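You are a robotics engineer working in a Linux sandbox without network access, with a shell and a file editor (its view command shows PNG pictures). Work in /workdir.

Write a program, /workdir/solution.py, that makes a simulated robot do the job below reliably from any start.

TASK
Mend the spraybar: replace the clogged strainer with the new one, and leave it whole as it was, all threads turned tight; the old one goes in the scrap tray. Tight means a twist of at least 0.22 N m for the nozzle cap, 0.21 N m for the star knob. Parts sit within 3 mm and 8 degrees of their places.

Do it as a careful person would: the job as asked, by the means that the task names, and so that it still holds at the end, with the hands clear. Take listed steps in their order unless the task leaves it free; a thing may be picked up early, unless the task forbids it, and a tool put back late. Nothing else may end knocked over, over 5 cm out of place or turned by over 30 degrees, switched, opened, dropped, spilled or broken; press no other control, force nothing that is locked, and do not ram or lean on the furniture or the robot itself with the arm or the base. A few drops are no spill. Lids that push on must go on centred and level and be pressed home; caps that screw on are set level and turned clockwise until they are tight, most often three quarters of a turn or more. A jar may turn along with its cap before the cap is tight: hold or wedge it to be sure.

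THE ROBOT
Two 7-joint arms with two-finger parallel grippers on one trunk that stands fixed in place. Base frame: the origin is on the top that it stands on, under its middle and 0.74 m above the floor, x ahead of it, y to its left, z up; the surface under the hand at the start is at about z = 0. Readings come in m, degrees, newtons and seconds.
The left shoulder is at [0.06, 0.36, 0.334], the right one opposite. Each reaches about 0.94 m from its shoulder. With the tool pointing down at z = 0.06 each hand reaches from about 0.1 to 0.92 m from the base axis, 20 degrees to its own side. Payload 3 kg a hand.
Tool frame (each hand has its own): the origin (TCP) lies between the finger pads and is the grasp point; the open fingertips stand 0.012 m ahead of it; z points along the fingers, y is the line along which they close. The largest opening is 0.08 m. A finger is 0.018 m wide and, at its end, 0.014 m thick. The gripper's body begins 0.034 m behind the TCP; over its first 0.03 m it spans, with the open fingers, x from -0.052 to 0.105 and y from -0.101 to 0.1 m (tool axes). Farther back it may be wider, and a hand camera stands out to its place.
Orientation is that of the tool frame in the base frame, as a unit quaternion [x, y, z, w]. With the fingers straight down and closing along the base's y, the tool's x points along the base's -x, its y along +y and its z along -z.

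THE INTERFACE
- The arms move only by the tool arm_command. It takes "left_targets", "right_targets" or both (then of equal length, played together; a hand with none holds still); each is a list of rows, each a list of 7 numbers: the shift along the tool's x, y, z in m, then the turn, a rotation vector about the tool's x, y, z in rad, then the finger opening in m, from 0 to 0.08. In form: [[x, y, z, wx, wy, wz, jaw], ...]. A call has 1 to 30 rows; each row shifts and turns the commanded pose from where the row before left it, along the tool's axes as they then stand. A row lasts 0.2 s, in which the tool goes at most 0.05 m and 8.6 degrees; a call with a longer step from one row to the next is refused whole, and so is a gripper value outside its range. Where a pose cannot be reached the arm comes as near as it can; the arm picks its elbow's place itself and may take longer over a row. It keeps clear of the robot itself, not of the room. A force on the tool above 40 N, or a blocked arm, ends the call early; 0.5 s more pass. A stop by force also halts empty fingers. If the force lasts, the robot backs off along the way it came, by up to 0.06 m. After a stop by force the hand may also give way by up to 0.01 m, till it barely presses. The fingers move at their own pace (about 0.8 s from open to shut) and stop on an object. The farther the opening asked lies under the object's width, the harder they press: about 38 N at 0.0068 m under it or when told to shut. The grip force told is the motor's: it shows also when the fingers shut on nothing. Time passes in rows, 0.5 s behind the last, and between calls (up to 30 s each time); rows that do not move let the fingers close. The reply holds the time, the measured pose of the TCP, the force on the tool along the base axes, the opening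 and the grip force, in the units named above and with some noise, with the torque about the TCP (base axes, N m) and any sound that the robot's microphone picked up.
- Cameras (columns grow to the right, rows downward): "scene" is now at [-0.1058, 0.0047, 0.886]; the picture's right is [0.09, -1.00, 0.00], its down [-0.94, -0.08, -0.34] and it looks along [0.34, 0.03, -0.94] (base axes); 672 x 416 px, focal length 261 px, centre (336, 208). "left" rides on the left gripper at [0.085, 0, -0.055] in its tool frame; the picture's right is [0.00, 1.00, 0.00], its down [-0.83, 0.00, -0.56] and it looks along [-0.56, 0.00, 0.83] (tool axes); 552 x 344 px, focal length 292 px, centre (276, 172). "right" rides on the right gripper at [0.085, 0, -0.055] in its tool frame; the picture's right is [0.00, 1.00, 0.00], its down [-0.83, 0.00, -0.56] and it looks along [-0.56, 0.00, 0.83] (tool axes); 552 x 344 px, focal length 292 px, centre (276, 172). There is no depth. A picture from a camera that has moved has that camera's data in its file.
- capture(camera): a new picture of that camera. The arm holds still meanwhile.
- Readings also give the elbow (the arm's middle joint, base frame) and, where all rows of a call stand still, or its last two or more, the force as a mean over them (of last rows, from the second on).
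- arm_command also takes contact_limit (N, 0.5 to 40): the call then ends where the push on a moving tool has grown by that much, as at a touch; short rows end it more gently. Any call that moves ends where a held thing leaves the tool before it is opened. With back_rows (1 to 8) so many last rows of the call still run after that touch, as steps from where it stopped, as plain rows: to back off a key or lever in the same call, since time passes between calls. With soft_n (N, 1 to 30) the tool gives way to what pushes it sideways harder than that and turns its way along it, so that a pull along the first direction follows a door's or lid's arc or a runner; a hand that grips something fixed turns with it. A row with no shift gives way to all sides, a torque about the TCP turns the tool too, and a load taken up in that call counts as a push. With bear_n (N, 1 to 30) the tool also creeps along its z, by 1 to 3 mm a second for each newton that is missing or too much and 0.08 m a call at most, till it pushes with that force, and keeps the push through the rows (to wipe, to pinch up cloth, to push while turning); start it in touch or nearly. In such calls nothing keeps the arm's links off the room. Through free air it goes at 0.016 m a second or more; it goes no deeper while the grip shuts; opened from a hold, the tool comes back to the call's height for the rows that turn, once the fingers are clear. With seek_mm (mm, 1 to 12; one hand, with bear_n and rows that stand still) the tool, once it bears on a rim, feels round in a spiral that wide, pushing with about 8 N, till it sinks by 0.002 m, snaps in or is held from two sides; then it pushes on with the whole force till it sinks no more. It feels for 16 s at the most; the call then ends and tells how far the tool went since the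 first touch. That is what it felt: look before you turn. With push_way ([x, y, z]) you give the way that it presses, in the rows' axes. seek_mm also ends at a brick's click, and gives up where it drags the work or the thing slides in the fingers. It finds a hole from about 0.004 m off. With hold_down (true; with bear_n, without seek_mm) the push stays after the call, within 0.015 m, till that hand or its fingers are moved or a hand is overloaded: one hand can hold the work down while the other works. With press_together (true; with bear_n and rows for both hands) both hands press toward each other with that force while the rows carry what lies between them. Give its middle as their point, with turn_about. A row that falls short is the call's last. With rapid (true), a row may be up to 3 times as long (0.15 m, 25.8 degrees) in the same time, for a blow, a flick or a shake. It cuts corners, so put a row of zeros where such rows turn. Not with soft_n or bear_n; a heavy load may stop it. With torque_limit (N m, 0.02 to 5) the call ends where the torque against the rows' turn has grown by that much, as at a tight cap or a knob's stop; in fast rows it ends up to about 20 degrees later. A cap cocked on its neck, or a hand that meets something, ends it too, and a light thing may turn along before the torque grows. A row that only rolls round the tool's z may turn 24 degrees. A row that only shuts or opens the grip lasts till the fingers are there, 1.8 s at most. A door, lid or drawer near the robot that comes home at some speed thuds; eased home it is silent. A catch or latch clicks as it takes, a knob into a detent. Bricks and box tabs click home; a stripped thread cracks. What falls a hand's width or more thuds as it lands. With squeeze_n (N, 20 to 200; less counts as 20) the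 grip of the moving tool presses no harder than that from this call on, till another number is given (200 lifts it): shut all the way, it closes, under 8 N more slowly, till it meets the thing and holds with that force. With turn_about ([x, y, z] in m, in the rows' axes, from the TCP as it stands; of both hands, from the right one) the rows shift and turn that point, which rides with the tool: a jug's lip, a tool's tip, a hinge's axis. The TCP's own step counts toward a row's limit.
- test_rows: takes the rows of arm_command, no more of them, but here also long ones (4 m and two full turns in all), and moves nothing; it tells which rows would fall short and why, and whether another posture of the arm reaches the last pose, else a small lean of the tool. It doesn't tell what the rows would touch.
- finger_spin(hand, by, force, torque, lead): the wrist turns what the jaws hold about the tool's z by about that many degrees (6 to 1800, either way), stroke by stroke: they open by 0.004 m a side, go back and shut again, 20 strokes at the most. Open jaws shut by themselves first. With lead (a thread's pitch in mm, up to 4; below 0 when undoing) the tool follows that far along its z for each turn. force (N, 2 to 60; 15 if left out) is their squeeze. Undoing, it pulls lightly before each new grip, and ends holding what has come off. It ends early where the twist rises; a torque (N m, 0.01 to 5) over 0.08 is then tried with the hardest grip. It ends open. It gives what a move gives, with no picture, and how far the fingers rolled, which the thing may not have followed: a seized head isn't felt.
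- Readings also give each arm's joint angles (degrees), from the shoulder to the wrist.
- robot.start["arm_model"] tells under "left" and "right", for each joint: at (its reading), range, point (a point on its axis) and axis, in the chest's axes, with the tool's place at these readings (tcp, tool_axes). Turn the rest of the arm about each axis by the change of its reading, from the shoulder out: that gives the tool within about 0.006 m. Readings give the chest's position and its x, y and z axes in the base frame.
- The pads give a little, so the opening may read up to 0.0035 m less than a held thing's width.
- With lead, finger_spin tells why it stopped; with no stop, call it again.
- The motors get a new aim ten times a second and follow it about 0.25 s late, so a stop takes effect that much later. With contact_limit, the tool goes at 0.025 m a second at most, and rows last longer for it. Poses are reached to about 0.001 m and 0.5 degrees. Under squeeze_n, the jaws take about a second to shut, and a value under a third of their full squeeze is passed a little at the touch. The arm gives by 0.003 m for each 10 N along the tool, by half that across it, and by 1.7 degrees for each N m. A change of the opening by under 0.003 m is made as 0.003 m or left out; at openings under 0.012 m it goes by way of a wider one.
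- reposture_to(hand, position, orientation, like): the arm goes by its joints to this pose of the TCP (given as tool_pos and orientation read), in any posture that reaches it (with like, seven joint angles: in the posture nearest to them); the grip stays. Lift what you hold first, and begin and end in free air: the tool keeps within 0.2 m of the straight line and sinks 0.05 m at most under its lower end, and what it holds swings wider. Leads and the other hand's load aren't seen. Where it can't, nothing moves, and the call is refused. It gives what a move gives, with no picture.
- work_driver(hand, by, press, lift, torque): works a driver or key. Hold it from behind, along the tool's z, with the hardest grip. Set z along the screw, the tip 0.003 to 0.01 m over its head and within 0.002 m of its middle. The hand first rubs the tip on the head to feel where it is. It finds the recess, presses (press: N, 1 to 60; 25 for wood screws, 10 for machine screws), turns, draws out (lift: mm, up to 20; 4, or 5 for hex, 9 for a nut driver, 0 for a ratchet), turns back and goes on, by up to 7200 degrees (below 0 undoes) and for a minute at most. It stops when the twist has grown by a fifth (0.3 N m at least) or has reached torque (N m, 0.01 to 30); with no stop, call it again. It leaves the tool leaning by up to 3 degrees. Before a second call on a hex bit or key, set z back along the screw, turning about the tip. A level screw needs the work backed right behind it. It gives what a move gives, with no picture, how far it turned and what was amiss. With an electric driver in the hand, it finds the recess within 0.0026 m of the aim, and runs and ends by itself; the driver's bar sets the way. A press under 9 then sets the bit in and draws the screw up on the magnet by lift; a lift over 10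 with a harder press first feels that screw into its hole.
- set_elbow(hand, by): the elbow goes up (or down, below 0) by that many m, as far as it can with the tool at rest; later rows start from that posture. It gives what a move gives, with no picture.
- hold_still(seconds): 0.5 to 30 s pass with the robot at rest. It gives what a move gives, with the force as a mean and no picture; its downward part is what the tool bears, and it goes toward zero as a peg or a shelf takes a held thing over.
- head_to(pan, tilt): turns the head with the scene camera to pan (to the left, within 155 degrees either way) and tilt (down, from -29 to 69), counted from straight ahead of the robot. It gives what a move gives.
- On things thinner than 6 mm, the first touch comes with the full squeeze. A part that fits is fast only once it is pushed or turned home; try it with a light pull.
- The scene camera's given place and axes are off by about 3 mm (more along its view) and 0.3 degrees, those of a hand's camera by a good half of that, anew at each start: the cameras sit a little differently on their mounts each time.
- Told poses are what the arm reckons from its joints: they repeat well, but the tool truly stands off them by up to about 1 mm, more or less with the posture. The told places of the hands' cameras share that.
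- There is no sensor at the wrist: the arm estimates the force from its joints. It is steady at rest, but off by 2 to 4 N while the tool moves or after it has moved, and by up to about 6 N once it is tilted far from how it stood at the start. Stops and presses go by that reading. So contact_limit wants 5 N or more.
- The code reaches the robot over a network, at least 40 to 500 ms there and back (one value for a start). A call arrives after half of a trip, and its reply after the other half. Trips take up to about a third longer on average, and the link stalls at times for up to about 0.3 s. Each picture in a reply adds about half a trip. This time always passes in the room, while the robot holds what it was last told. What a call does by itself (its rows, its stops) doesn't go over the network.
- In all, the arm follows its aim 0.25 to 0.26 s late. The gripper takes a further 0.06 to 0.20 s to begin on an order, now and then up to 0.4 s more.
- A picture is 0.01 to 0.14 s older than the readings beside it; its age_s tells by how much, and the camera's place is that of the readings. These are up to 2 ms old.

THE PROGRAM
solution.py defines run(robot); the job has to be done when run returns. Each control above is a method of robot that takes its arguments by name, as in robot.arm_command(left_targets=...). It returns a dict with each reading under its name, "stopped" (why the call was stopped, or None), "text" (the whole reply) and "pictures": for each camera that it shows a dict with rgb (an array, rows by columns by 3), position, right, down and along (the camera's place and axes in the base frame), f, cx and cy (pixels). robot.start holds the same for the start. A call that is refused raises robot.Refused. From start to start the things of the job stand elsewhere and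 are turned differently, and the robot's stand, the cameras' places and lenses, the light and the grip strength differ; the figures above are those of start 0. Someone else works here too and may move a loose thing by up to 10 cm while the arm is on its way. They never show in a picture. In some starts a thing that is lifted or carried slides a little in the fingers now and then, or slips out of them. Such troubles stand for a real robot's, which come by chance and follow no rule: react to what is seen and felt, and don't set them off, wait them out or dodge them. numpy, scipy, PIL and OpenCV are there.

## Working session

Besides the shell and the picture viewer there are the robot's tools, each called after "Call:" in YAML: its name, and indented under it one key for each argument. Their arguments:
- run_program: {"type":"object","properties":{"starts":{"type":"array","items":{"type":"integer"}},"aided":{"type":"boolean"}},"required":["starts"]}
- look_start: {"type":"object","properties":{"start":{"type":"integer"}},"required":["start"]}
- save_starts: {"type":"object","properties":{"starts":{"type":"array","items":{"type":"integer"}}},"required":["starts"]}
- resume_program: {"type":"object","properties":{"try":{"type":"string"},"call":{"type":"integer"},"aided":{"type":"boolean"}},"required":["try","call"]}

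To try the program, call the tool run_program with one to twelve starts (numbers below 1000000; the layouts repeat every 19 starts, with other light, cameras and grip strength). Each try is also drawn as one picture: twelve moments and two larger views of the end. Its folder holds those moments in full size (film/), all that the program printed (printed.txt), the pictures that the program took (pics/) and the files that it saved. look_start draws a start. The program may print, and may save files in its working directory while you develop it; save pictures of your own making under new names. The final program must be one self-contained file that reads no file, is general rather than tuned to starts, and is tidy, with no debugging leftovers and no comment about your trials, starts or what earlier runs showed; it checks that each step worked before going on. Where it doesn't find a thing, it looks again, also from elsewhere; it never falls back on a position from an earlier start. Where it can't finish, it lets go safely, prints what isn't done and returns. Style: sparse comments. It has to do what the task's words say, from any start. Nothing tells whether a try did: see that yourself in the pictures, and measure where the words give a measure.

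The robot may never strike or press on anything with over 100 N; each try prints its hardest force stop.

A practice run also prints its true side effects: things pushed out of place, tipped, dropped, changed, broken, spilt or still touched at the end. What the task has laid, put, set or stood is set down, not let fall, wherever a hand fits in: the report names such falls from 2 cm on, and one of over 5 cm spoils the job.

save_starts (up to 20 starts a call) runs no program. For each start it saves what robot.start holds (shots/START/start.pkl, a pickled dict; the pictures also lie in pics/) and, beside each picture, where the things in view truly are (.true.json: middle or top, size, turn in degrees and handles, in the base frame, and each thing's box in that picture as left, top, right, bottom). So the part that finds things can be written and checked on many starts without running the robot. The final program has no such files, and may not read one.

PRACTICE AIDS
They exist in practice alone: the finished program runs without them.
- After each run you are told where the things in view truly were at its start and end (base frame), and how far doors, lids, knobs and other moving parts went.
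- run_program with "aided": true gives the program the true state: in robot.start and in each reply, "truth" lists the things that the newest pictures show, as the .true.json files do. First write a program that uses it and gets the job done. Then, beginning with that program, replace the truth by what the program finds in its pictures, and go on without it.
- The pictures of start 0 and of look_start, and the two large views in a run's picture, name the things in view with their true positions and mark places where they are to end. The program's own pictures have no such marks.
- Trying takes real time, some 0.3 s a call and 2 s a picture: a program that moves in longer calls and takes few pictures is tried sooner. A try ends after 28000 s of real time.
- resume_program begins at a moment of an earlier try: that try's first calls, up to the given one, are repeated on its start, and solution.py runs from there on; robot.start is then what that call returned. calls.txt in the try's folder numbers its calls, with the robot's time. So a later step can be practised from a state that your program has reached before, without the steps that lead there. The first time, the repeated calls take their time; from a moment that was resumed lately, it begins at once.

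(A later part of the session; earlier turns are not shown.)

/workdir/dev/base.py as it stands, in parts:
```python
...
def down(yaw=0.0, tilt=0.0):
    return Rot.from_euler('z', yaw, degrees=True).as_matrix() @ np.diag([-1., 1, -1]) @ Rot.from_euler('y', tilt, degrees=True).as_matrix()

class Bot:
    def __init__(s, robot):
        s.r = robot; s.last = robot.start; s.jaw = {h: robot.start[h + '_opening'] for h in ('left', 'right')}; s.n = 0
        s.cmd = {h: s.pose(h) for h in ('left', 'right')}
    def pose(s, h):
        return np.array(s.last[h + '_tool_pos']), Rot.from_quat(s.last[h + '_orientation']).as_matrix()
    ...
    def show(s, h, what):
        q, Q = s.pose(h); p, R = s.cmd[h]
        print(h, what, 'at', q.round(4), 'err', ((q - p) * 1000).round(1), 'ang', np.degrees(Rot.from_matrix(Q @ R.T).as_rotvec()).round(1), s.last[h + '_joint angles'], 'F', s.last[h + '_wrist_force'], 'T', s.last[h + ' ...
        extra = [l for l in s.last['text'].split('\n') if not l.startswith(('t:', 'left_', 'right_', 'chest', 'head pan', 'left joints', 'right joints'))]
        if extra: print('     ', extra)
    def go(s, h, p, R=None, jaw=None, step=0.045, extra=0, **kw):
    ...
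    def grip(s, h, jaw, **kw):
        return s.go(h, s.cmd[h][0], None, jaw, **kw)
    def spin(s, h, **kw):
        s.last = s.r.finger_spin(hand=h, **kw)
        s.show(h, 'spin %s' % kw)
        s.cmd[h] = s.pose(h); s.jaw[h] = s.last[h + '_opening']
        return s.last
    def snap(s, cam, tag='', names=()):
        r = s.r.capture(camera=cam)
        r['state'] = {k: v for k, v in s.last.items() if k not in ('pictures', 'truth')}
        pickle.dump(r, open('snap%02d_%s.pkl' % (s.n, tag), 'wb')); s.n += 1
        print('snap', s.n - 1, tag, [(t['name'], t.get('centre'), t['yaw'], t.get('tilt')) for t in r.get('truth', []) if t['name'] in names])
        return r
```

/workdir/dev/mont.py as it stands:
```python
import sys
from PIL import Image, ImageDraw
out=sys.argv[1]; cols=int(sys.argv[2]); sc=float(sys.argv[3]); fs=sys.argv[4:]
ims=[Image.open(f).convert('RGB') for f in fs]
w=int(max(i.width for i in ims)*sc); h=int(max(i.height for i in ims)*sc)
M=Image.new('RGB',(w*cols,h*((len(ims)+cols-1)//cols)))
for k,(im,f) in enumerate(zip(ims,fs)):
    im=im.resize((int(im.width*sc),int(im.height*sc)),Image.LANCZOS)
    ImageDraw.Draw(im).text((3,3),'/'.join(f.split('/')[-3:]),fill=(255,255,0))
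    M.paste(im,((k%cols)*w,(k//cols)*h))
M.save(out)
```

Call:
run_program:
  starts: [4]
  aided: true

```text
start 4: the program ran to its end; ended at 204 s after 21 calls; force stops 0; side effects: none; picture: runs/005_start4/film.png
truly, at the start (base frame, m): new strainer middle [0.21, 0.078, 0.017], turned 91.0 degrees; brass tip middle [0.31, 0.145, 0.09], turned -90.0 degrees; brass tip middle [0.31, 0.055, 0.09], turned -90.0 degrees; brass tip middle [0.31, -0.035, 0.09], turned -90.0 degrees; nozzle guard middle [0.31, 0.1, 0.089], turned -90.0 degrees; star knob middle [0.31, 0.288, 0.105], turned -90.0 degrees; star knob middle [0.31, -0.088, 0.105], turned -90.0 degrees; scrap tray top [0.31, -0.235, 0.004], turned -90.0 degrees; leaflet middle [0.635, 0.126, 0.133], turned -71.0 degrees; strainer block middle [0.3, 0.39, 0.015], turned -90.0 degrees; scrap tray middle [0.31, -0.235, 0.014], turned -90.0 degrees
truly, at the end (base frame, m): brass tip middle [0.31, 0.235, 0.09], turned -90.0 degrees; new strainer middle [0.21, 0.078, 0.017], turned 91.0 degrees; brass tip middle [0.31, 0.145, 0.09], turned -90.0 degrees; brass tip middle [0.31, 0.055, 0.09], turned -90.0 degrees; brass tip middle [0.31, -0.035, 0.09], turned -90.0 degrees; nozzle guard middle [0.31, 0.1, 0.089], turned -90.0 degrees; nozzle cap middle [0.31, 0.235, 0.075], turned -90.0 degrees; star knob middle [0.31, 0.288, 0.112], turned -90.0 degrees; star knob middle [0.31, -0.088, 0.105], turned -90.0 degrees; scrap tray top [0.31, -0.235, 0.004], turned -90.0 degrees; strainer block middle [0.3, 0.39, 0.015], turned -90.0 degrees; leaflet middle [0.635, 0.126, 0.133], turned -71.0 degrees
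2] [48.5, 44.2, 24.5, 91.1, -22.1, 49.5, -8.4] F [0.3, -2.0, 0.8] T [0.06, 0.19, 0.04] op 0.0499 0.0 t 11.7
snap 1 knob [('star knob', [0.31, 0.288, 0.105], -90.0, 0), ('star knob', [0.31, -0.088, 0.105], -90.0, 0)]
right go at [0.3113 0.288  0.1097] err [ 1.3  0.  -0.3] ang [0.1 0.2 0.1] [48.4, 44.2, 24.5, 91.2, -22.1, 49.5, -8.8] F [4.9, -0.1, 0.9] T [-0.13, 0.41, -0.07] op 0.0309 36.1 t 13.8
snap 2 knob [('star knob', [0.31, 0.288, 0.105], -90.0, 0), ('star knob', [0.31, -0.088, 0.105], -90.0, 0)]
right spin {'by': -540, 'force': 30, 'torque': 1.0, 'lead': -1.25} at [0.3111 0.2878 0.1108] err [ 1.1 -0.2  0.8] ang [ 4.0e-01  1.0e-01 -1.8e+02] [30.7, 54.6, 48.9, 89.4, -46.7, 58.0, -176.4] F [-1.9, -1.0, -0.6] T [0.1, -0.11, 0.05] op 0.048 0.0 t 53.9
      ['fingers rolled: -540.0', 'strokes: 4']
snap 3 knob [('star knob', [0.31, 0.288, 0.106], 89.0, 0), ('star knob', [0.31, -0.088, 0.105], -90.0, 0)]
right spin {'by': -540, 'force': 30, 'torque': 1.0, 'lead': -1.25} at [0.3112 0.2869 0.112 ] err [ 0.1 -0.9  1.2] ang [0.4 0.6 0.5] [30.7, 53.9, 48.3, 90.0, -45.3, 57.0, -177.7] F [1.5, 0.4, 1.1] T [-0.1, 0.27, 0.11] op 0.048 0.2 t 103.5
      ['fingers rolled: -540.0', 'strokes: 4']
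snap 4 knob [('star knob', [0.31, 0.288, 0.108], -91.0, 0), ('star knob', [0.31, -0.088, 0.105], -90.0, 0)]
right spin {'by': -540, 'force': 30, 'torque': 1.0, 'lead': -1.25} at [0.3108 0.2871 0.1136] err [-0.4  0.2  1.6] ang [-0.1 -0.4  0.5] [30.9, 53.6, 48.1, 90.0, -45.4, 57.1, -178.0] F [1.4, 1.4, 0.5] T [-0.19, 0.19, 0.0] op 0.048 0.1 t 153.1
      ['fingers rolled: -540.0', 'strokes: 4']
snap 5 knob [('star knob', [0.31, 0.288, 0.11], 89.0, 0), ('star knob', [0.31, -0.088, 0.105], -90.0, 0)]
right spin {'by': -540, 'force': 30, 'torque': 1.0, 'lead': -1.25} at [0.3107 0.2877 0.1146] err [-0.1  0.6  1. ] ang [-0.4  0.4  0.8] [31.0, 53.9, 48.4, 89.3, -45.0, 58.0, -179.1] F [1.4, -0.6, -0.1] T [-0.05, 0.06, 0.04] op 0.048 0.1 t 202.4
      ['fingers rolled: -540.0', 'strokes: 4']
snap 6 knob [('star knob', [0.31, 0.288, 0.112], -90.0, 0), ('star knob', [0.31, -0.088, 0.105], -90.0, 0)]
right go at [0.3116 0.2878 0.1449] err [0.9 0.1 0.3] ang [ 0.1  0.1 -0.2] [30.0, 51.4, 50.1, 89.4, -43.2, 60.3, -179.9] F [0.3, -2.0, -0.7] T [0.11, 0.11, -0.03] op 0.048 0.1 t 203.6
snap 7 knob [('star knob', [0.31, 0.288, 0.112], -90.0, 0), ('star knob', [0.31, -0.088, 0.105], -90.0, 0)]
snap 8 knob [('star knob', [0.31, 0.288, 0.112], -90.0, 0), ('star knob', [0.31, -0.088, 0.105], -90.0, 0)]
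```

```bash
cd /workdir; cat runs/005_start4/calls.txt | tail -5; python3 dev/mont.py pics/a.png 2 1.25 $(ls runs/005_start4/pics/*_right.png | sed -n '2p;3p;4p;9p')
cat dev/base.py > solution.py; cat >> solution.py <<'EOF'

def run(robot):
    b = Bot(robot)
    N = ('star knob',)
    for i in range(5):
        r = b.spin('right', by=-720, force=30, torque=1.0, lead=-1.25)
        b.snap('right', 'knob', N)
        if r['right_finger_force'] > 5: break
    p, R = b.cmd['right']
    b.go('right', p + [0, 0, 0.03])
    b.snap('right', 'knob', N)
    b.snap('scene', 'knob', N)
EOF
```

```text
17 202.4 s finger_spin
18 202.6 s capture
19 203.6 s arm_command
20 203.8 s capture
21 204.1 s capture
```

View /workdir/pics/a.png

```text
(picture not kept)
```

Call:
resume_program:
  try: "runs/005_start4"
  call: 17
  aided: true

```text
start 4: the program ran to its end; ended at 223 s after 5 calls; force stops 0; side effects: none; picture: runs/006_start4/film.png
truly, at the start (base frame, m): new strainer middle [0.21, 0.078, 0.017], turned 91.0 degrees; brass tip middle [0.31, 0.145, 0.09], turned -90.0 degrees; brass tip middle [0.31, 0.055, 0.09], turned -90.0 degrees; brass tip middle [0.31, -0.035, 0.09], turned -90.0 degrees; nozzle guard middle [0.31, 0.1, 0.089], turned -90.0 degrees; star knob middle [0.31, 0.288, 0.105], turned -90.0 degrees; star knob middle [0.31, -0.088, 0.105], turned -90.0 degrees; scrap tray top [0.31, -0.235, 0.004], turned -90.0 degrees; leaflet middle [0.635, 0.126, 0.133], turned -71.0 degrees; strainer block middle [0.3, 0.39, 0.015], turned -90.0 degrees; scrap tray middle [0.31, -0.235, 0.014], turned -90.0 degrees
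truly, at the end (base frame, m): brass tip middle [0.31, 0.235, 0.09], turned -90.0 degrees; new strainer middle [0.21, 0.078, 0.017], turned 91.0 degrees; brass tip middle [0.31, 0.145, 0.09], turned -90.0 degrees; brass tip middle [0.31, 0.055, 0.09], turned -90.0 degrees; brass tip middle [0.31, -0.035, 0.09], turned -90.0 degrees; nozzle guard middle [0.31, 0.1, 0.089], turned -90.0 degrees; nozzle cap middle [0.31, 0.235, 0.075], turned -90.0 degrees; star knob middle [0.31, 0.288, 0.112], turned 99.0 degrees; star knob middle [0.31, -0.088, 0.105], turned -90.0 degrees; scrap tray top [0.31, -0.235, 0.004], turned -90.0 degrees; strainer block middle [0.3, 0.39, 0.015], turned -90.0 degrees; leaflet middle [0.635, 0.126, 0.133], turned -71.0 degrees
right spin {'by': -720, 'force': 30, 'torque': 1.0, 'lead': -1.25} at [0.3112 0.2876 0.1205] err [ 0.4 -0.3  5.8] ang [ 0.  -0.2  9.7] [30.0, 54.0, 49.9, 89.4, -46.1, 59.0, -188.3] F [0.4, -2.4, 0.3] T [0.28, 0.1, -0.01] op 0.0312 27.8 t 220.5
      ['fingers rolled: -190.0', 'strokes: 2', 'stopped: it has come off its thread and is still held']
snap 0 knob [('star knob', [0.31, 0.288, 0.118], 99.0, 0), ('star knob', [0.31, -0.088, 0.105], -90.0, 0)]
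right go at [0.3116 0.2877 0.1502] err [ 0.4  0.1 -0.3] ang [-0.2 -0.   0. ] [29.3, 51.7, 51.6, 89.1, -44.3, 61.7, -189.2] F [0.5, -1.1, 1.4] T [-0.05, 0.18, 0.04] op 0.0312 0.1 t 222.2
snap 1 knob [('star knob', [0.31, 0.288, 0.112], 99.0, 0), ('star knob', [0.31, -0.088, 0.105], -90.0, 0)]
snap 2 knob [('star knob', [0.31, 0.288, 0.112], 99.0, 0), ('star knob', [0.31, -0.088, 0.105], -90.0, 0)]
```

```bash
cd /workdir; ls runs dev; cat runs/006_start4/calls.txt | tail -8; cat dev/base.py | sed -n 45,60p
```

```text
dev:
base.py
mont.py

runs:
002_start1
003_start4
004_start4
005_start4
006_start4
15 153.1 s finger_spin
16 153.2 s capture
17 202.4 s finger_spin
18 220.5 s finger_spin
19 220.7 s capture
20 222.2 s arm_command
21 222.4 s capture
22 222.7 s capture
        s.show(h, 'spin %s' % kw)
        s.cmd[h] = s.pose(h); s.jaw[h] = s.last[h + '_opening']
        return s.last
    def snap(s, cam, tag='', names=()):
        r = s.r.capture(camera=cam)
        r['state'] = {k: v for k, v in s.last.items() if k not in ('pictures', 'truth')}
        pickle.dump(r, open('snap%02d_%s.pkl' % (s.n, tag), 'wb')); s.n += 1
        print('snap', s.n - 1, tag, [(t['name'], t.get('centre'), t['yaw'], t.get('tilt')) for t in r.get('truth', []) if t['name'] in names])
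        return r
```

```bash
cd /workdir; python3 - <<'EOF'
s=open('dev/base.py').read()
s=s.replace("s.cmd[h] = s.pose(h); s.jaw[h] = s.last[h + '_opening']","s.cmd[h] = s.pose(h); s.jaw[h] = 0.0 if s.last[h + '_finger_force'] > 5 else s.last[h + '_opening']")
s=s.replace("s.jaw = {h: robot.start[h + '_opening'] for h in ('left', 'right')}","s.jaw = {h: 0.0 if robot.start[h + '_finger_force'] > 5 else robot.start[h + '_opening'] for h in ('left', 'right')}")
open('dev/base.py','w').write(s)
EOF
cat dev/base.py > solution.py; cat >> solution.py <<'EOF'

def run(robot):
    b = Bot(robot); h = 'right'
    N = ('star knob',)
    p, R = b.cmd['right']
    b.go(h, p + [0, 0, 0.04])
    b.snap(h, 'knob', N)
    b.go(h, [0.31, 0.25, 0.2], down(180))
    b.go(h, [0.31, 0.25, 0.2], down(90))
    b.go(h, [0.31, 0.288, 0.15], down(90))
    b.snap(h, 'knob', N)
    b.go(h, [0.44, 0.1, 0.16], down(0))
    b.go(h, [0.44, 0.1, 0.02], down(0))
    b.go(h, [0.44, 0.1, 0.005], contact_limit=5)
    b.snap(h, 'knob', N)
    b.grip(h, 0.05)
    b.go(h, [0.44, 0.1, 0.06])
    b.snap(h, 'knob', N)
    b.go(h, [0.44, 0.1, 0.16])
    b.go(h, [0.31, -0.088, 0.16], down(0))
    b.go(h, [0.31, -0.088, 0.112], down(0))
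    for i in range(3):
        r = b.spin('right', by=-1080, force=30, torque=1.0, lead=-1.25)
        b.snap('right', 'knob', N)
        if r['right_finger_force'] > 5: break
    p, R = b.cmd['right']
    b.go(h, p + [0, 0, 0.04])
    b.snap(h, 'knob', N)
    b.go(h, [0.31, -0.088, 0.17], down(90))
    b.go(h, [0.44, -0.05, 0.16], down(0))
    b.go(h, [0.44, -0.05, 0.02], down(0))
    b.go(h, [0.44, -0.05, 0.005], contact_limit=5)
    b.grip(h, 0.05)
    b.go(h, [0.44, -0.05, 0.16])
    b.go(h, [0.31, -0.088, 0.14], down(0), jaw=0.08)
    b.snap(h, 'stud', N)
    b.go(h, [0.31, 0.1, 0.14], down(90), jaw=0.07)
    b.snap(h, 'guard', N)
    b.go(h, [0.31, 0.1, 0.091], down(90))
    b.grip(h, 0.0, squeeze_n=60)
    N = ('nozzle guard',)
    b.snap(h, 'guard', N)
    b.go(h, [0.31, 0.1, 0.13], step=0.01)
    b.snap(h, 'guard', N)
    b.snap('scene', 'guard', N)
    b.go(h, [0.31, 0.1, 0.15])
    b.go(h, [0.31, -0.45, 0.15], step=0.03)
    b.go(h, [0.52, -0.45, 0.15], step=0.03)
    b.snap(h, 'guard', N)
    b.go(h, [0.52, -0.45, 0.02], step=0.03)
    b.go(h, [0.52, -0.45, 0.005], contact_limit=5)
    b.snap(h, 'guard', N)
    b.grip(h, 0.07)
    b.go(h, [0.52, -0.45, 0.16])
    b.snap(h, 'guard', N)
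    b.go(h, [0.31, 0.145, 0.16], down(90), jaw=0.05)
    b.go(h, [0.31, 0.145, 0.125], down(90), jaw=0.05)
    b.snap(h, 'cap', N)
    b.go(h, [0.31, 0.145, 0.125], down(0), jaw=0.05)
    b.snap(h, 'cap', N)
EOF
```

```text
(no output)
```

Call:
resume_program:
  try: "runs/006_start4"
  call: 18
  aided: true

```text
start 4: the program ran to its end; ended at 469 s after 55 calls; force stops 1, the hardest at 48 N; side effects: none; picture: runs/007_start4/film.png
truly, at the start (base frame, m): new strainer middle [0.21, 0.078, 0.017], turned 91.0 degrees; brass tip middle [0.31, 0.145, 0.09], turned -90.0 degrees; brass tip middle [0.31, 0.055, 0.09], turned -90.0 degrees; brass tip middle [0.31, -0.035, 0.09], turned -90.0 degrees; nozzle guard middle [0.31, 0.1, 0.089], turned -90.0 degrees; star knob middle [0.31, 0.288, 0.105], turned -90.0 degrees; star knob middle [0.31, -0.088, 0.105], turned -90.0 degrees; scrap tray top [0.31, -0.235, 0.004], turned -90.0 degrees; leaflet middle [0.635, 0.126, 0.133], turned -71.0 degrees; strainer block middle [0.3, 0.39, 0.015], turned -90.0 degrees; scrap tray middle [0.31, -0.235, 0.014], turned -90.0 degrees
truly, at the end (base frame, m): brass tip middle [0.31, 0.235, 0.09], turned -90.0 degrees; new strainer middle [0.21, 0.078, 0.017], turned 91.0 degrees; brass tip middle [0.31, 0.145, 0.09], turned -90.0 degrees; brass tip middle [0.31, 0.055, 0.09], turned -90.0 degrees; brass tip middle [0.31, -0.035, 0.09], turned -90.0 degrees; nozzle guard middle [0.378, -0.297, 0.02], turned -90.0 degrees; nozzle cap middle [0.31, 0.235, 0.075], turned -90.0 degrees; nozzle cap middle [0.31, 0.145, 0.075], turned -90.0 degrees; nozzle cap middle [0.31, 0.055, 0.075], turned -90.0 degrees; nozzle cap middle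 [0.31, -0.035, 0.075], turned -90.0 degrees; star knob middle [0.442, 0.101, 0.009], turned 178.0 degrees; star knob middle [0.44, -0.05, 0.009], turned 84.0 degrees; scrap tray top [0.308, -0.235, 0.004], turned -90.0 degrees; strainer block middle [0.3, 0.39, 0.015], turned -90.0 degrees; leaflet middle [0.635, 0.126, 0.133], turned -71.0 degrees; scrap tray middle [0.308, -0.235, 0.014], turned -90.0 degrees
0498 35.9 t 452.4
      ["right hand out of reach, approached as far as the arm can: row 1 (row 1: the arm would meet the robot's body; short by 0.007 m and 0.0 degrees)"]
snap 13 guard [('nozzle guard', [0.33, -0.288, 0.147], -90.0, 0)]
right go at [ 0.3308 -0.288   0.0536] err [-189.2  162.    33.6] ang [-0.1 -0.1  0.5] [-59.1, -52.9, 104.5, 166.6, 94.0, 50.7, -132.7] F [-0.7, -2.6, 0.1] T [0.19, -0.04, 0.16] op 0.0499 36.2 t 454.9
      ['stops so far: 1, the hardest at 48 N', 'stopped in row 5 (right hand): the force on the tool passed its limit at 48 N (the readings are from after the stop); the commanded pose is now the measured one']
right go at [ 0.334  -0.2912  0.0528] err [-186.   158.8   47.8] ang [ 0.1 -0.1  0.5] [-60.5, -53.2, 104.9, 166.2, 94.4, 50.7, -134.3] F [-0.6, -2.2, -1.0] T [-0.05, 0.01, 0.26] op 0.0499 35.7 t 456.2
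      ['stops so far: 1, the hardest at 48 N', "stopped in row 1 (right hand): the force on the tool changed by as much as was asked; the commanded pose now lies on the row's line, as far along as the tool got"]
snap 14 guard [('nozzle guard', [0.333, -0.292, 0.054], -89.0, 13)]
right go at [ 0.3342 -0.291   0.0528] err [0.2 0.2 0. ] ang [ 0.   0.  -0.3] [-60.5, -53.2, 104.9, 166.2, 94.3, 50.7, -133.8] F [0.4, -1.8, 0.1] T [0.1, 0.12, 0.06] op 0.0701 0.0 t 457.8
      ['stops so far: 1, the hardest at 48 N']
right go at [ 0.5189 -0.4525  0.1595] err [-1.1 -2.5 -0.5] ang [ 0.   0.  -0.3] [-104.4, -56.4, 92.7, 137.8, 67.7, 64.0, -146.7] F [-0.5, 0.3, -1.1] T [-0.07, 0.02, -0.02] op 0.0701 0.0 t 459.8
      ['stops so far: 1, the hardest at 48 N']
snap 15 guard [('nozzle guard', [0.378, -0.297, 0.02], -90.0, 37)]
right go at [0.3141 0.1454 0.16  ] err [4.1 0.4 0. ] ang [ 0.   0.  -0.6] [-48.2, -50.7, 105.3, 119.3, 58.7, 60.7, -63.0] F [0.7, 0.6, 0.1] T [-0.05, 0.1, 0.12] op 0.0499 0.1 t 464.0
      ['stops so far: 1, the hardest at 48 N']
right go at [0.3148 0.1454 0.1249] err [ 4.8  0.4 -0.1] ang [ 0.   0.  -0.6] [-51.6, -51.4, 110.8, 119.3, 60.7, 56.8, -64.0] F [0.7, 0.0, 1.3] T [-0.1, 0.14, 0.06] op 0.0499 0.0 t 464.9
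      ['stops so far: 1, the hardest at 48 N']
snap 16 cap [('nozzle guard', [0.378, -0.297, 0.02], -90.0, 37)]
right go at [0.3149 0.1455 0.1248] err [ 4.9  0.5 -0.2] ang [-0.2  0.3 -0.8] [-51.7, -51.9, 110.5, 119.0, 61.0, 57.6, 26.1] F [-0.5, 0.6, 0.6] T [-0.16, -0.03, 0.09] op 0.0499 0.1 t 468.3
      ['stops so far: 1, the hardest at 48 N']
snap 17 cap [('nozzle guard', [0.378, -0.297, 0.02], -90.0, 37)]
```

```bash
cd /workdir; cut -c1-250 runs/007_start4/printed.txt | head -48; python3 dev/mont.py pics/a.png 3 0.85 $(ls runs/007_start4/pics/*_right.png | tail -17 | sed -n '1,4p;8,12p;13p;16,17p')
```

```text
right go at [0.3114 0.2872 0.16  ] err [ 0.2 -0.3 -0.5] ang [0. 0. 0.] [28.7, 50.9, 52.2, 89.3, -43.7, 62.1, -189.4] F [1.9, -1.2, 0.5] T [-0.07, 0.2, 0.17] op 0.0312 36.0 t 221.4
snap 0 knob [('star knob', [0.31, 0.288, 0.158], 99.0, 0), ('star knob', [0.31, -0.088, 0.105], -90.0, 0)]
right go at [0.3098 0.2502 0.199 ] err [-0.2  0.2 -1. ] ang [0.  0.1 0.3] [33.1, 34.1, 40.3, 99.7, -25.9, 55.9, -96.9] F [-0.3, -1.6, 0.0] T [0.02, 0.06, 0.02] op 0.031 35.6 t 225.0
right go at [0.3103 0.2496 0.1993] err [ 0.3 -0.4 -0.7] ang [0.2 0.1 0.6] [45.4, 29.5, 25.3, 100.7, -15.1, 53.0, -13.7] F [0.4, -2.9, 0.9] T [0.09, 0.1, 0.0] op 0.031 35.7 t 228.1
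right go at [0.3102 0.2873 0.1494] err [ 0.2 -0.7 -0.6] ang [ 0.3 -0.   0. ] [49.7, 39.6, 23.0, 91.9, -18.3, 52.0, -10.7] F [0.3, -1.4, 0.6] T [0.13, 0.13, 0.01] op 0.031 35.2 t 229.3
snap 1 knob [('star knob', [0.309, 0.288, 0.146], -92.0, 0), ('star knob', [0.31, -0.088, 0.105], -90.0, 0)]
right go at [0.4401 0.1004 0.1587] err [ 0.1  0.4 -1.3] ang [-0.2  0.1  0.6] [44.3, 21.7, 6.3, 116.7, -3.5, 42.0, 52.2] F [0.9, 0.1, -1.4] T [-0.03, 0.21, 0.03] op 0.031 35.1 t 232.7
right go at [0.4425 0.1004 0.0193] err [ 2.5  0.4 -0.7] ang [0.1 0.9 0.5] [44.7, 38.8, 5.2, 113.8, -5.2, 28.1, 52.9] F [5.5, -2.4, 1.9] T [0.1, 0.64, 0.1] op 0.031 35.2 t 234.3
right go at [0.4427 0.1008 0.0127] err [2.7 0.8 7.7] ang [0.  0.8 0.2] [45.0, 39.7, 4.9, 113.4, -5.4, 27.7, 53.3] F [4.2, -2.3, 3.2] T [0.16, 0.58, 0.06] op 0.031 35.3 t 235.7
      ["stopped in row 1 (right hand): the force on the tool changed by as much as was asked; the commanded pose now lies on the row's line, as far along as the tool got"]
snap 2 knob [('star knob', [0.441, 0.101, 0.009], 178.0, 1), ('star knob', [0.31, -0.088, 0.105], -90.0, 0)]
right go at [0.4429 0.1008 0.0127] err [0.2 0.  0. ] ang [0.  0.2 0.2] [44.9, 39.8, 5.0, 113.3, -5.3, 27.8, 53.1] F [1.0, -2.0, 1.4] T [0.13, 0.2, 0.06] op 0.0499 0.1 t 238.1
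right go at [0.4371 0.0995 0.0589] err [-2.9 -0.5 -1.1] ang [-0.2 -0.8  0.1] [45.6, 32.9, 4.9, 116.6, -5.4, 30.9, 54.0] F [1.0, -0.8, -1.3] T [-0.02, 0.22, 0.01] op 0.0499 0.0 t 239.2
snap 3 knob [('star knob', [0.442, 0.101, 0.009], 178.0, 0), ('star knob', [0.31, -0.088, 0.105], -90.0, 0)]
right go at [0.4356 0.0993 0.1604] err [-4.4 -0.7  0.4] ang [-0.2 -0.8  0.1] [44.5, 20.9, 6.4, 117.7, -3.6, 41.7, 52.9] F [-0.2, -1.4, -1.6] T [0.12, 0.12, -0.08] op 0.0499 0.0 t 240.8
right go at [ 0.3053 -0.0885  0.1576] err [-4.7 -0.5 -2.4] ang [ 0.2 -0.9 -0.1] [41.9, -11.6, 6.8, 162.7, 1.8, 28.1, 47.0] F [1.8, -2.3, 1.5] T [0.18, 0.38, 0.01] op 0.0499 0.1 t 242.8
right go at [ 0.3063 -0.0884  0.1096] err [-3.7 -0.4 -2.4] ang [ 0.2 -0.7 -0.1] [40.6, -1.5, 7.3, 162.6, -0.6, 18.3, 48.6] F [1.8, -2.0, -0.1] T [0.07, 0.24, 0.11] op 0.0499 0.0 t 243.9
right spin {'by': -1080, 'force': 30, 'torque': 1.0, 'lead': -1.25} at [ 0.3107 -0.0884  0.1125] err [ 0.7 -0.4  0.5] ang [ 1.000e-01  4.000e-01 -1.201e+02] [35.6, -1.8, 12.0, 161.9, 1.9, 19.6, -194.1] F [0.7, -0.4, 0.5] T [-0.03, 0.05, -0.01] op 0.0
      ['fingers rolled: -960.0', 'strokes: 6']
snap 4 knob [('star knob', [0.442, 0.101, 0.009], 178.0, 0), ('star knob', [0.31, -0.088, 0.108], 151.0, 0)]
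right spin {'by': -1080, 'force': 30, 'torque': 1.0, 'lead': -1.25} at [ 0.3102 -0.089   0.1147] err [-0.5 -0.6  2.2] ang [-0.6 -0.1 -9.3] [33.1, -2.3, 14.6, 161.8, 1.2, 20.6, -184.1] F [2.0, -1.4, 0.7] T [0.1, 0.26, -0.03] op 0.0483 0.1 t 375.5
      ['fingers rolled: -710.0', 'strokes: 5']
snap 5 knob [('star knob', [0.442, 0.101, 0.009], 178.0, 0), ('star knob', [0.31, -0.088, 0.11], 141.0, 0)]
right spin {'by': -1080, 'force': 30, 'torque': 1.0, 'lead': -1.25} at [ 0.3097 -0.0887  0.1222] err [-0.5  0.3  7.5] ang [ 0.6 -0.1 -0.3] [34.5, -4.0, 13.4, 162.1, 2.7, 21.5, -185.0] F [1.4, -0.6, 0.8] T [-0.11, 0.12, -0.05] op 0.0313 27.8 t 421.9
      ['fingers rolled: -540.0', 'strokes: 4', 'stopped: it has come off its thread and is still held']
snap 6 knob [('star knob', [0.442, 0.101, 0.009], 178.0, 0), ('star knob', [0.31, -0.088, 0.117], -40.0, 0)]
right go at [ 0.3099 -0.0891  0.1619] err [ 0.2 -0.4 -0.3] ang [-0.  -0.   0.1] [35.6, -12.0, 12.8, 161.8, 5.5, 29.8, -187.0] F [-0.7, -1.0, 0.1] T [0.13, -0.06, 0.0] op 0.0312 35.7 t 423.1
snap 7 knob [('star knob', [0.442, 0.101, 0.009], 178.0, 0), ('star knob', [0.31, -0.088, 0.157], -40.0, 0)]
right go at [ 0.3095 -0.0884  0.1693] err [-0.5 -0.4 -0.7] ang [0.1 0.1 0.4] [16.2, -15.2, 34.4, 161.0, 16.2, 32.7, -54.6] F [-0.5, -2.5, -0.3] T [0.15, 0.06, 0.02] op 0.0312 35.5 t 427.7
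right go at [ 0.4395 -0.0505  0.1596] err [-0.5 -0.5 -0.4] ang [-0.1 -0.2  0.1] [3.8, 8.1, 34.8, 139.3, -8.6, 34.3, 45.4] F [-0.1, -1.4, -0.7] T [0.0, -0.01, 0.14] op 0.0312 35.6 t 430.8
right go at [ 0.4406 -0.0503  0.02  ] err [ 0.6 -0.3  0. ] ang [0.1 1.  0.1] [14.1, 30.4, 20.3, 134.9, -29.4, 19.5, 59.7] F [2.3, -1.2, 5.0] T [0.11, 0.76, 0.24] op 0.031 35.0 t 432.5
right go at [ 0.4409 -0.0505  0.0164] err [ 0.9 -0.5 11.4] ang [0.2 1.9 0.1] [12.0, 31.5, 22.0, 134.1, -30.4, 20.4, 60.0] F [1.0, -0.9, -0.6] T [0.01, 0.14, -0.03] op 0.031 34.9 t 433.8
      ["stopped in row 1 (right hand): the force on the tool changed by as much as was asked; the commanded pose now lies on the row's line, as far along as the tool got"]
right go at [ 0.4409 -0.0504  0.0166] err [0.  0.1 0.2] ang [0. 0. 0.] [12.0, 31.5, 22.0, 134.1, -30.4, 20.4, 60.0] F [1.0, -0.9, -0.5] T [0.0, 0.13, -0.02] op 0.0501 0.1 t 434.9
right go at [ 0.4399 -0.0496  0.1605] err [-0.1  0.4  0.5] ang [ 0.  -0.1 -0. ] [-0.5, 9.0, 38.9, 138.2, -7.3, 36.3, 43.9] F [1.5, -0.1, 0.3] T [-0.08, 0.22, 0.05] op 0.0501 0.1 t 436.4
right go at [ 0.3097 -0.0884  0.1404] err [-0.3 -0.4  0.4] ang [ 0.  -0.1 -0.1] [7.0, -9.9, 43.9, 161.6, 15.4, 26.3, 36.7] F [1.8, 0.0, 0.6] T [0.0, 0.22, 0.06] op 0.08 0.0 t 437.9
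snap 8 stud [('star knob', [0.442, 0.101, 0.009], 178.0, 0), ('star knob', [0.44, -0.05, 0.009], 84.0, 0)]
right go at [0.3104 0.1009 0.1401] err [0.4 0.9 0.1] ang [-0.2 -0.1  0.2] [12.3, 21.1, 48.1, 131.4, -26.6, 37.5, -10.0] F [-0.8, -1.4, 0.0] T [0.09, -0.14, -0.01] op 0.0701 0.1 t 441.3
snap 9 guard [('star knob', [0.442, 0.101, 0.009], 178.0, 0), ('star knob', [0.44, -0.05, 0.009], 84.0, 0)]
right go at [0.3101 0.1006 0.0912] err [0.1 0.6 0.2] ang [-0.3 -0.2  0. ] [18.1, 27.7, 40.9, 130.5, -34.6, 33.0, -4.3] F [1.8, -1.6, 1.3] T [0.09, 0.27, 0.14] op 0.0701 0.1 t 442.7
right go at [0.3102 0.1004 0.0912] err [0.2 0.4 0.2] ang [-0.3 -0.2  0. ] [18.0, 27.6, 40.9, 130.5, -34.6, 32.9, -4.3] F [1.6, -1.6, 1.5] T [0.08, 0.25, 0.14] op 0.0498 35.9 t 444.4
snap 10 guard [('nozzle guard', [0.309, 0.1, 0.089], -90.0, 0)]
right go at [0.3101 0.0999 0.1304] err [ 0.1 -0.1  0.4] ang [-0.3 -0.2 -0.2] [13.7, 22.1, 46.4, 131.5, -27.9, 36.3, -8.8] F [0.1, -0.3, -2.0] T [-0.03, 0.1, -0.03] op 0.0498 35.9 t 446.3
snap 11 guard [('nozzle guard', [0.309, 0.099, 0.128], -90.0, 0)]
snap 12 guard [('nozzle guard', [0.309, 0.099, 0.128], -90.0, 0)]
right go at [0.3098 0.1002 0.1505] err [-0.2  0.2  0.5] ang [-0.3 -0.2 -0.2] [11.5, 19.3, 49.2, 131.6, -24.3, 38.2, -11.3] F [0.7, 0.2, -3.2] T [-0.11, 0.14, -0.03] op 0.0498 35.5 t 447.8
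right go at [ 0.3107 -0.2879  0.1504] err [  0.7 162.1   0.4] ang [-0.2 -0.2  0. ] [-38.7, -79.7, 80.6, 173.8, 79.5, 80.4, -122.4] F [1.1, -0.3, -1.8] T [-0.02, 0.17, 0.04] op 0.0498 36.2 t 451.5
      ["right hand out of reach, approached as far as the arm can: row 14 (row 14: the arm would meet the robot's body; short by 0.017 m and 0.0 degrees)"]
```

View /workdir/pics/a.png

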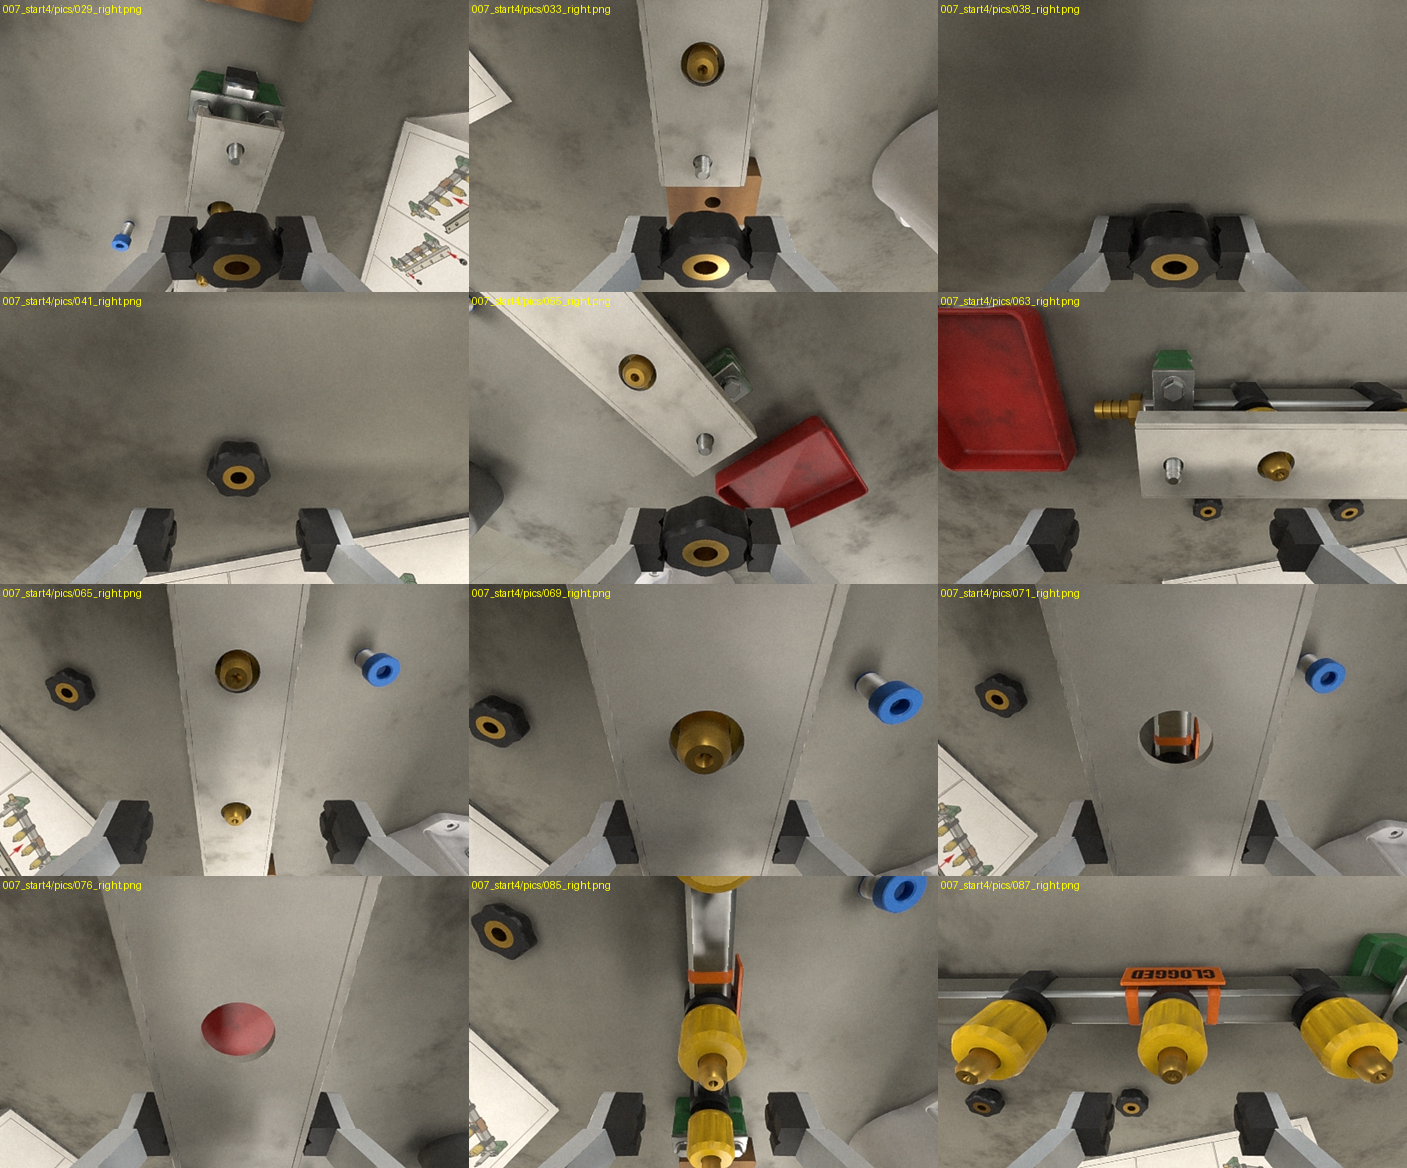

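```bash
cd /workdir; tail -3 runs/007_start4/calls.txt; cat dev/base.py > solution.py; cat >> solution.py <<'EOF'

def run(robot):
    b = Bot(robot); h = 'right'
    N = ('nozzle cap', 'brass tip', 'clogged strainer', 'strainer', 'new strainer')
    def tr(tag):
        r = b.snap(h, tag)
        print('    ', [(t['name'], t.get('centre'), t.get('size'), t['yaw'], t.get('tilt')) for t in r['truth'] if t['name'] not in ('leaflet', 'star knob', 'scrap tray', 'strainer block', 'nozzle guard') and not (t['name'] in ('nozzle cap', 'brass tip') and abs(t['centre'][0] - .31) < .002 and abs(t['centre'][1] - .145) > .05)])
    b.go(h, [0.31, 0.145, 0.25], down(0))
    b.last = robot.reposture_to(hand=h, position=[0.31, 0.145, 0.25], orientation=[float(v) for v in Rot.from_matrix(down(90)).as_quat()], like=[55, 15, 10, 120, 0, 45, -25])
    b.cmd[h] = (np.array([0.31, 0.145, 0.25]), down(90)); b.show(h, 'repost')
    b.go(h, [0.31, 0.145, 0.081], down(90), jaw=0.05)
    tr('cap')
    for i in range(3):
        r = b.spin('right', by=-1080, force=30, torque=1.0, lead=-2)
        tr('cap')
        if r['right_finger_force'] > 5: break
    p, R = b.cmd['right']
    b.go(h, p + [0, 0, 0.045], step=0.01)
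    tr('cap')
    b.go(h, [0.31, 0.145, 0.14], down(180))
    tr('cap')
    b.go(h, [0.44, 0.2, 0.14], down(90))
    b.go(h, [0.44, 0.2, 0.03], down(90))
    b.go(h, [0.44, 0.2, 0.005], contact_limit=5)
    tr('cap')
    b.grip(h, 0.05)
    b.go(h, [0.44, 0.2, 0.06])
    tr('cap')
    b.go(h, [0.44, 0.2, 0.14])
    b.go(h, [0.31, 0.145, 0.14], down(90))
    b.go(h, [0.31, 0.145, 0.115], down(0))
    tr('tip')
    b.go(h, [0.31, 0.145, 0.11], down(0, -30))
    tr('tip')
    b.go(h, [0.31, 0.145, 0.11], down(0))
    b.go(h, [0.31, 0.145, 0.097], down(0))
    b.grip(h, 0.0, squeeze_n=25)
    tr('tip')
    b.go(h, [0.31, 0.145, 0.13], step=0.01)
    tr('tip')
    b.go(h, [0.44, 0.15, 0.13], down(90))
    b.go(h, [0.47, 0.15, 0.03], down(90))
    b.go(h, [0.47, 0.15, 0.005], contact_limit=5)
    tr('tip')
    b.grip(h, 0.04)
    b.go(h, [0.47, 0.15, 0.05])
    tr('tip')
    b.go(h, [0.47, 0.15, 0.13])
    b.go(h, [0.31, 0.145, 0.13], down(0))
    b.go(h, [0.31, 0.145, 0.10], down(0))
    tr('old')
    b.go(h, [0.31, 0.145, 0.10], down(0, -30))
    tr('old')
    b.go(h, [0.31, 0.145, 0.10], down(0))
EOF
```

```text
71 465.1 s capture
72 468.3 s arm_command
73 468.4 s capture
```

Call:
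resume_program:
  try: "runs/007_start4"
  call: 72
  aided: true

```text
start 4: the program ran to its end; ended at 595 s after 43 calls; force stops 1, the hardest at 98 N; side effects: wj spray bench stock5 tipped; wj spray bench stock5 was pushed out of place; picture: runs/008_start4/film.png
truly, at the start (base frame, m): new strainer middle [0.21, 0.078, 0.017], turned 91.0 degrees; brass tip middle [0.31, 0.145, 0.09], turned -90.0 degrees; brass tip middle [0.31, 0.055, 0.09], turned -90.0 degrees; brass tip middle [0.31, -0.035, 0.09], turned -90.0 degrees; nozzle guard middle [0.31, 0.1, 0.089], turned -90.0 degrees; star knob middle [0.31, 0.288, 0.105], turned -90.0 degrees; star knob middle [0.31, -0.088, 0.105], turned -90.0 degrees; scrap tray top [0.31, -0.235, 0.004], turned -90.0 degrees; leaflet middle [0.635, 0.126, 0.133], turned -71.0 degrees; strainer block middle [0.3, 0.39, 0.015], turned -90.0 degrees; scrap tray middle [0.31, -0.235, 0.014], turned -90.0 degrees
truly, at the end (base frame, m): brass tip middle [0.31, 0.235, 0.09], turned -90.0 degrees; new strainer middle [0.21, 0.078, 0.017], turned 91.0 degrees; brass tip middle [0.469, 0.151, 0.012], turned 0.0 degrees; brass tip middle [0.31, 0.055, 0.09], turned -90.0 degrees; brass tip middle [0.31, -0.035, 0.09], turned -90.0 degrees; nozzle guard middle [0.491, -0.421, 0.007], turned -88.0 degrees; nozzle cap middle [0.31, 0.235, 0.075], turned -90.0 degrees; nozzle cap middle [0.44, 0.198, 0.015], turned -91.0 degrees; nozzle cap middle [0.31, 0.055, 0.075], turned -90.0 degrees; nozzle cap middle [0.31, -0.035, 0.075], turned -90.0 degrees; star knob middle [0.442, 0.101, 0.009], turned 178.0 degrees; star knob middle [0.44, -0.05, 0.009], turned 90.0 degrees; clogged strainer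 middle [0.31, 0.145, 0.066], turned -90.0 degrees; scrap tray top [0.31, -0.235, 0.004], turned -90.0 degrees; strainer block middle [0.3, 0.39, 0.015], turned -90.0 degrees; leaflet middle [0.647, 0.13, 0.133], turned -72.0 degrees
, 0.198, 0.015], [0.034, 0.034, 0.029], -91.0, 0)]
right go at [0.4701 0.1493 0.0193] err [0.  0.1 0.3] ang [0. 0. 0.] [33.4, 47.5, 18.8, 100.0, -23.5, 36.4, -24.0] F [0.4, -0.3, 0.2] T [-0.05, 0.11, 0.06] op 0.0394 0.1 t 584.9
      ['stops so far: 1, the hardest at 98 N']
right go at [0.4694 0.1496 0.0507] err [-0.6 -0.4  0.7] ang [0. 0. 0.] [32.4, 43.7, 20.1, 101.4, -22.3, 38.7, -24.6] F [-0.8, -1.4, 0.5] T [0.08, 0.07, 0.01] op 0.0394 0.1 t 585.8
      ['stops so far: 1, the hardest at 98 N']
snap 11 tip []
     [('new strainer', [0.21, 0.078, 0.017], [0.021, 0.021, 0.034], 91.0, 0), ('brass tip', [0.469, 0.151, 0.012], [0.021, 0.021, 0.024], 0.0, 0), ('nozzle cap', [0.44, 0.198, 0.015], [0.034, 0.034, 0.029], -91.0, 0)]
right go at [0.4695 0.1495 0.1308] err [-0.5 -0.5  0.8] ang [0. 0. 0.] [29.9, 35.0, 23.5, 103.0, -18.6, 45.6, -26.8] F [0.1, -0.9, 0.1] T [0.02, -0.03, 0.02] op 0.0394 0.0 t 587.2
      ['stops so far: 1, the hardest at 98 N']
right go at [0.3095 0.1445 0.1305] err [-0.5 -0.5  0.5] ang [ 0.2 -0.1  0.1] [51.6, 20.3, 12.0, 124.8, -7.1, 35.3, 68.5] F [0.5, -1.5, -0.2] T [0.1, 0.14, 0.09] op 0.0394 0.2 t 590.5
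      ['stops so far: 1, the hardest at 98 N']
right go at [0.3097 0.1445 0.1013] err [-0.3 -0.5  1.3] ang [0.  0.  0.1] [52.1, 24.1, 11.1, 124.4, -8.4, 32.2, 69.3] F [1.4, -0.6, 0.8] T [-0.11, 0.15, 0.08] op 0.0394 0.1 t 591.4
      ['stops so far: 1, the hardest at 98 N']
snap 12 old []
     [('new strainer', [0.21, 0.078, 0.017], [0.021, 0.021, 0.034], 91.0, 0), ('brass tip', [0.469, 0.151, 0.012], [0.021, 0.021, 0.024], 0.0, 0), ('nozzle cap', [0.44, 0.198, 0.015], [0.034, 0.034, 0.029], -91.0, 0), ('clogged strainer', [0.31, 0.145, 0.066], [0.021, 0.021, 0.034], -90.0, 0)]
right go at [0.3098 0.1442 0.1015] err [-0.2 -0.8  1.5] ang [0.  0.3 0.4] [79.8, 23.6, -13.6, 127.5, -53.2, 27.7, 115.1] F [0.7, -0.9, -2.6] T [-0.16, -0.15, 0.08] op 0.0394 0.0 t 593.2
      ['stops so far: 1, the hardest at 98 N']
snap 13 old []
     [('new strainer', [0.21, 0.078, 0.017], [0.021, 0.021, 0.034], 91.0, 0), ('brass tip', [0.469, 0.151, 0.012], [0.021, 0.021, 0.024], 0.0, 0), ('nozzle cap', [0.44, 0.198, 0.015], [0.034, 0.034, 0.029], -91.0, 0), ('clogged strainer', [0.31, 0.145, 0.066], [0.021, 0.021, 0.034], -90.0, 0)]
right go at [0.3095 0.1455 0.1017] err [-0.5  0.5  1.7] ang [0.3 0.1 0.2] [52.6, 24.0, 10.7, 124.5, -7.7, 32.0, 68.7] F [0.1, -1.9, 0.6] T [0.09, 0.0, -0.06] op 0.0394 0.1 t 595.0
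      ['stops so far: 1, the hardest at 98 N']
```

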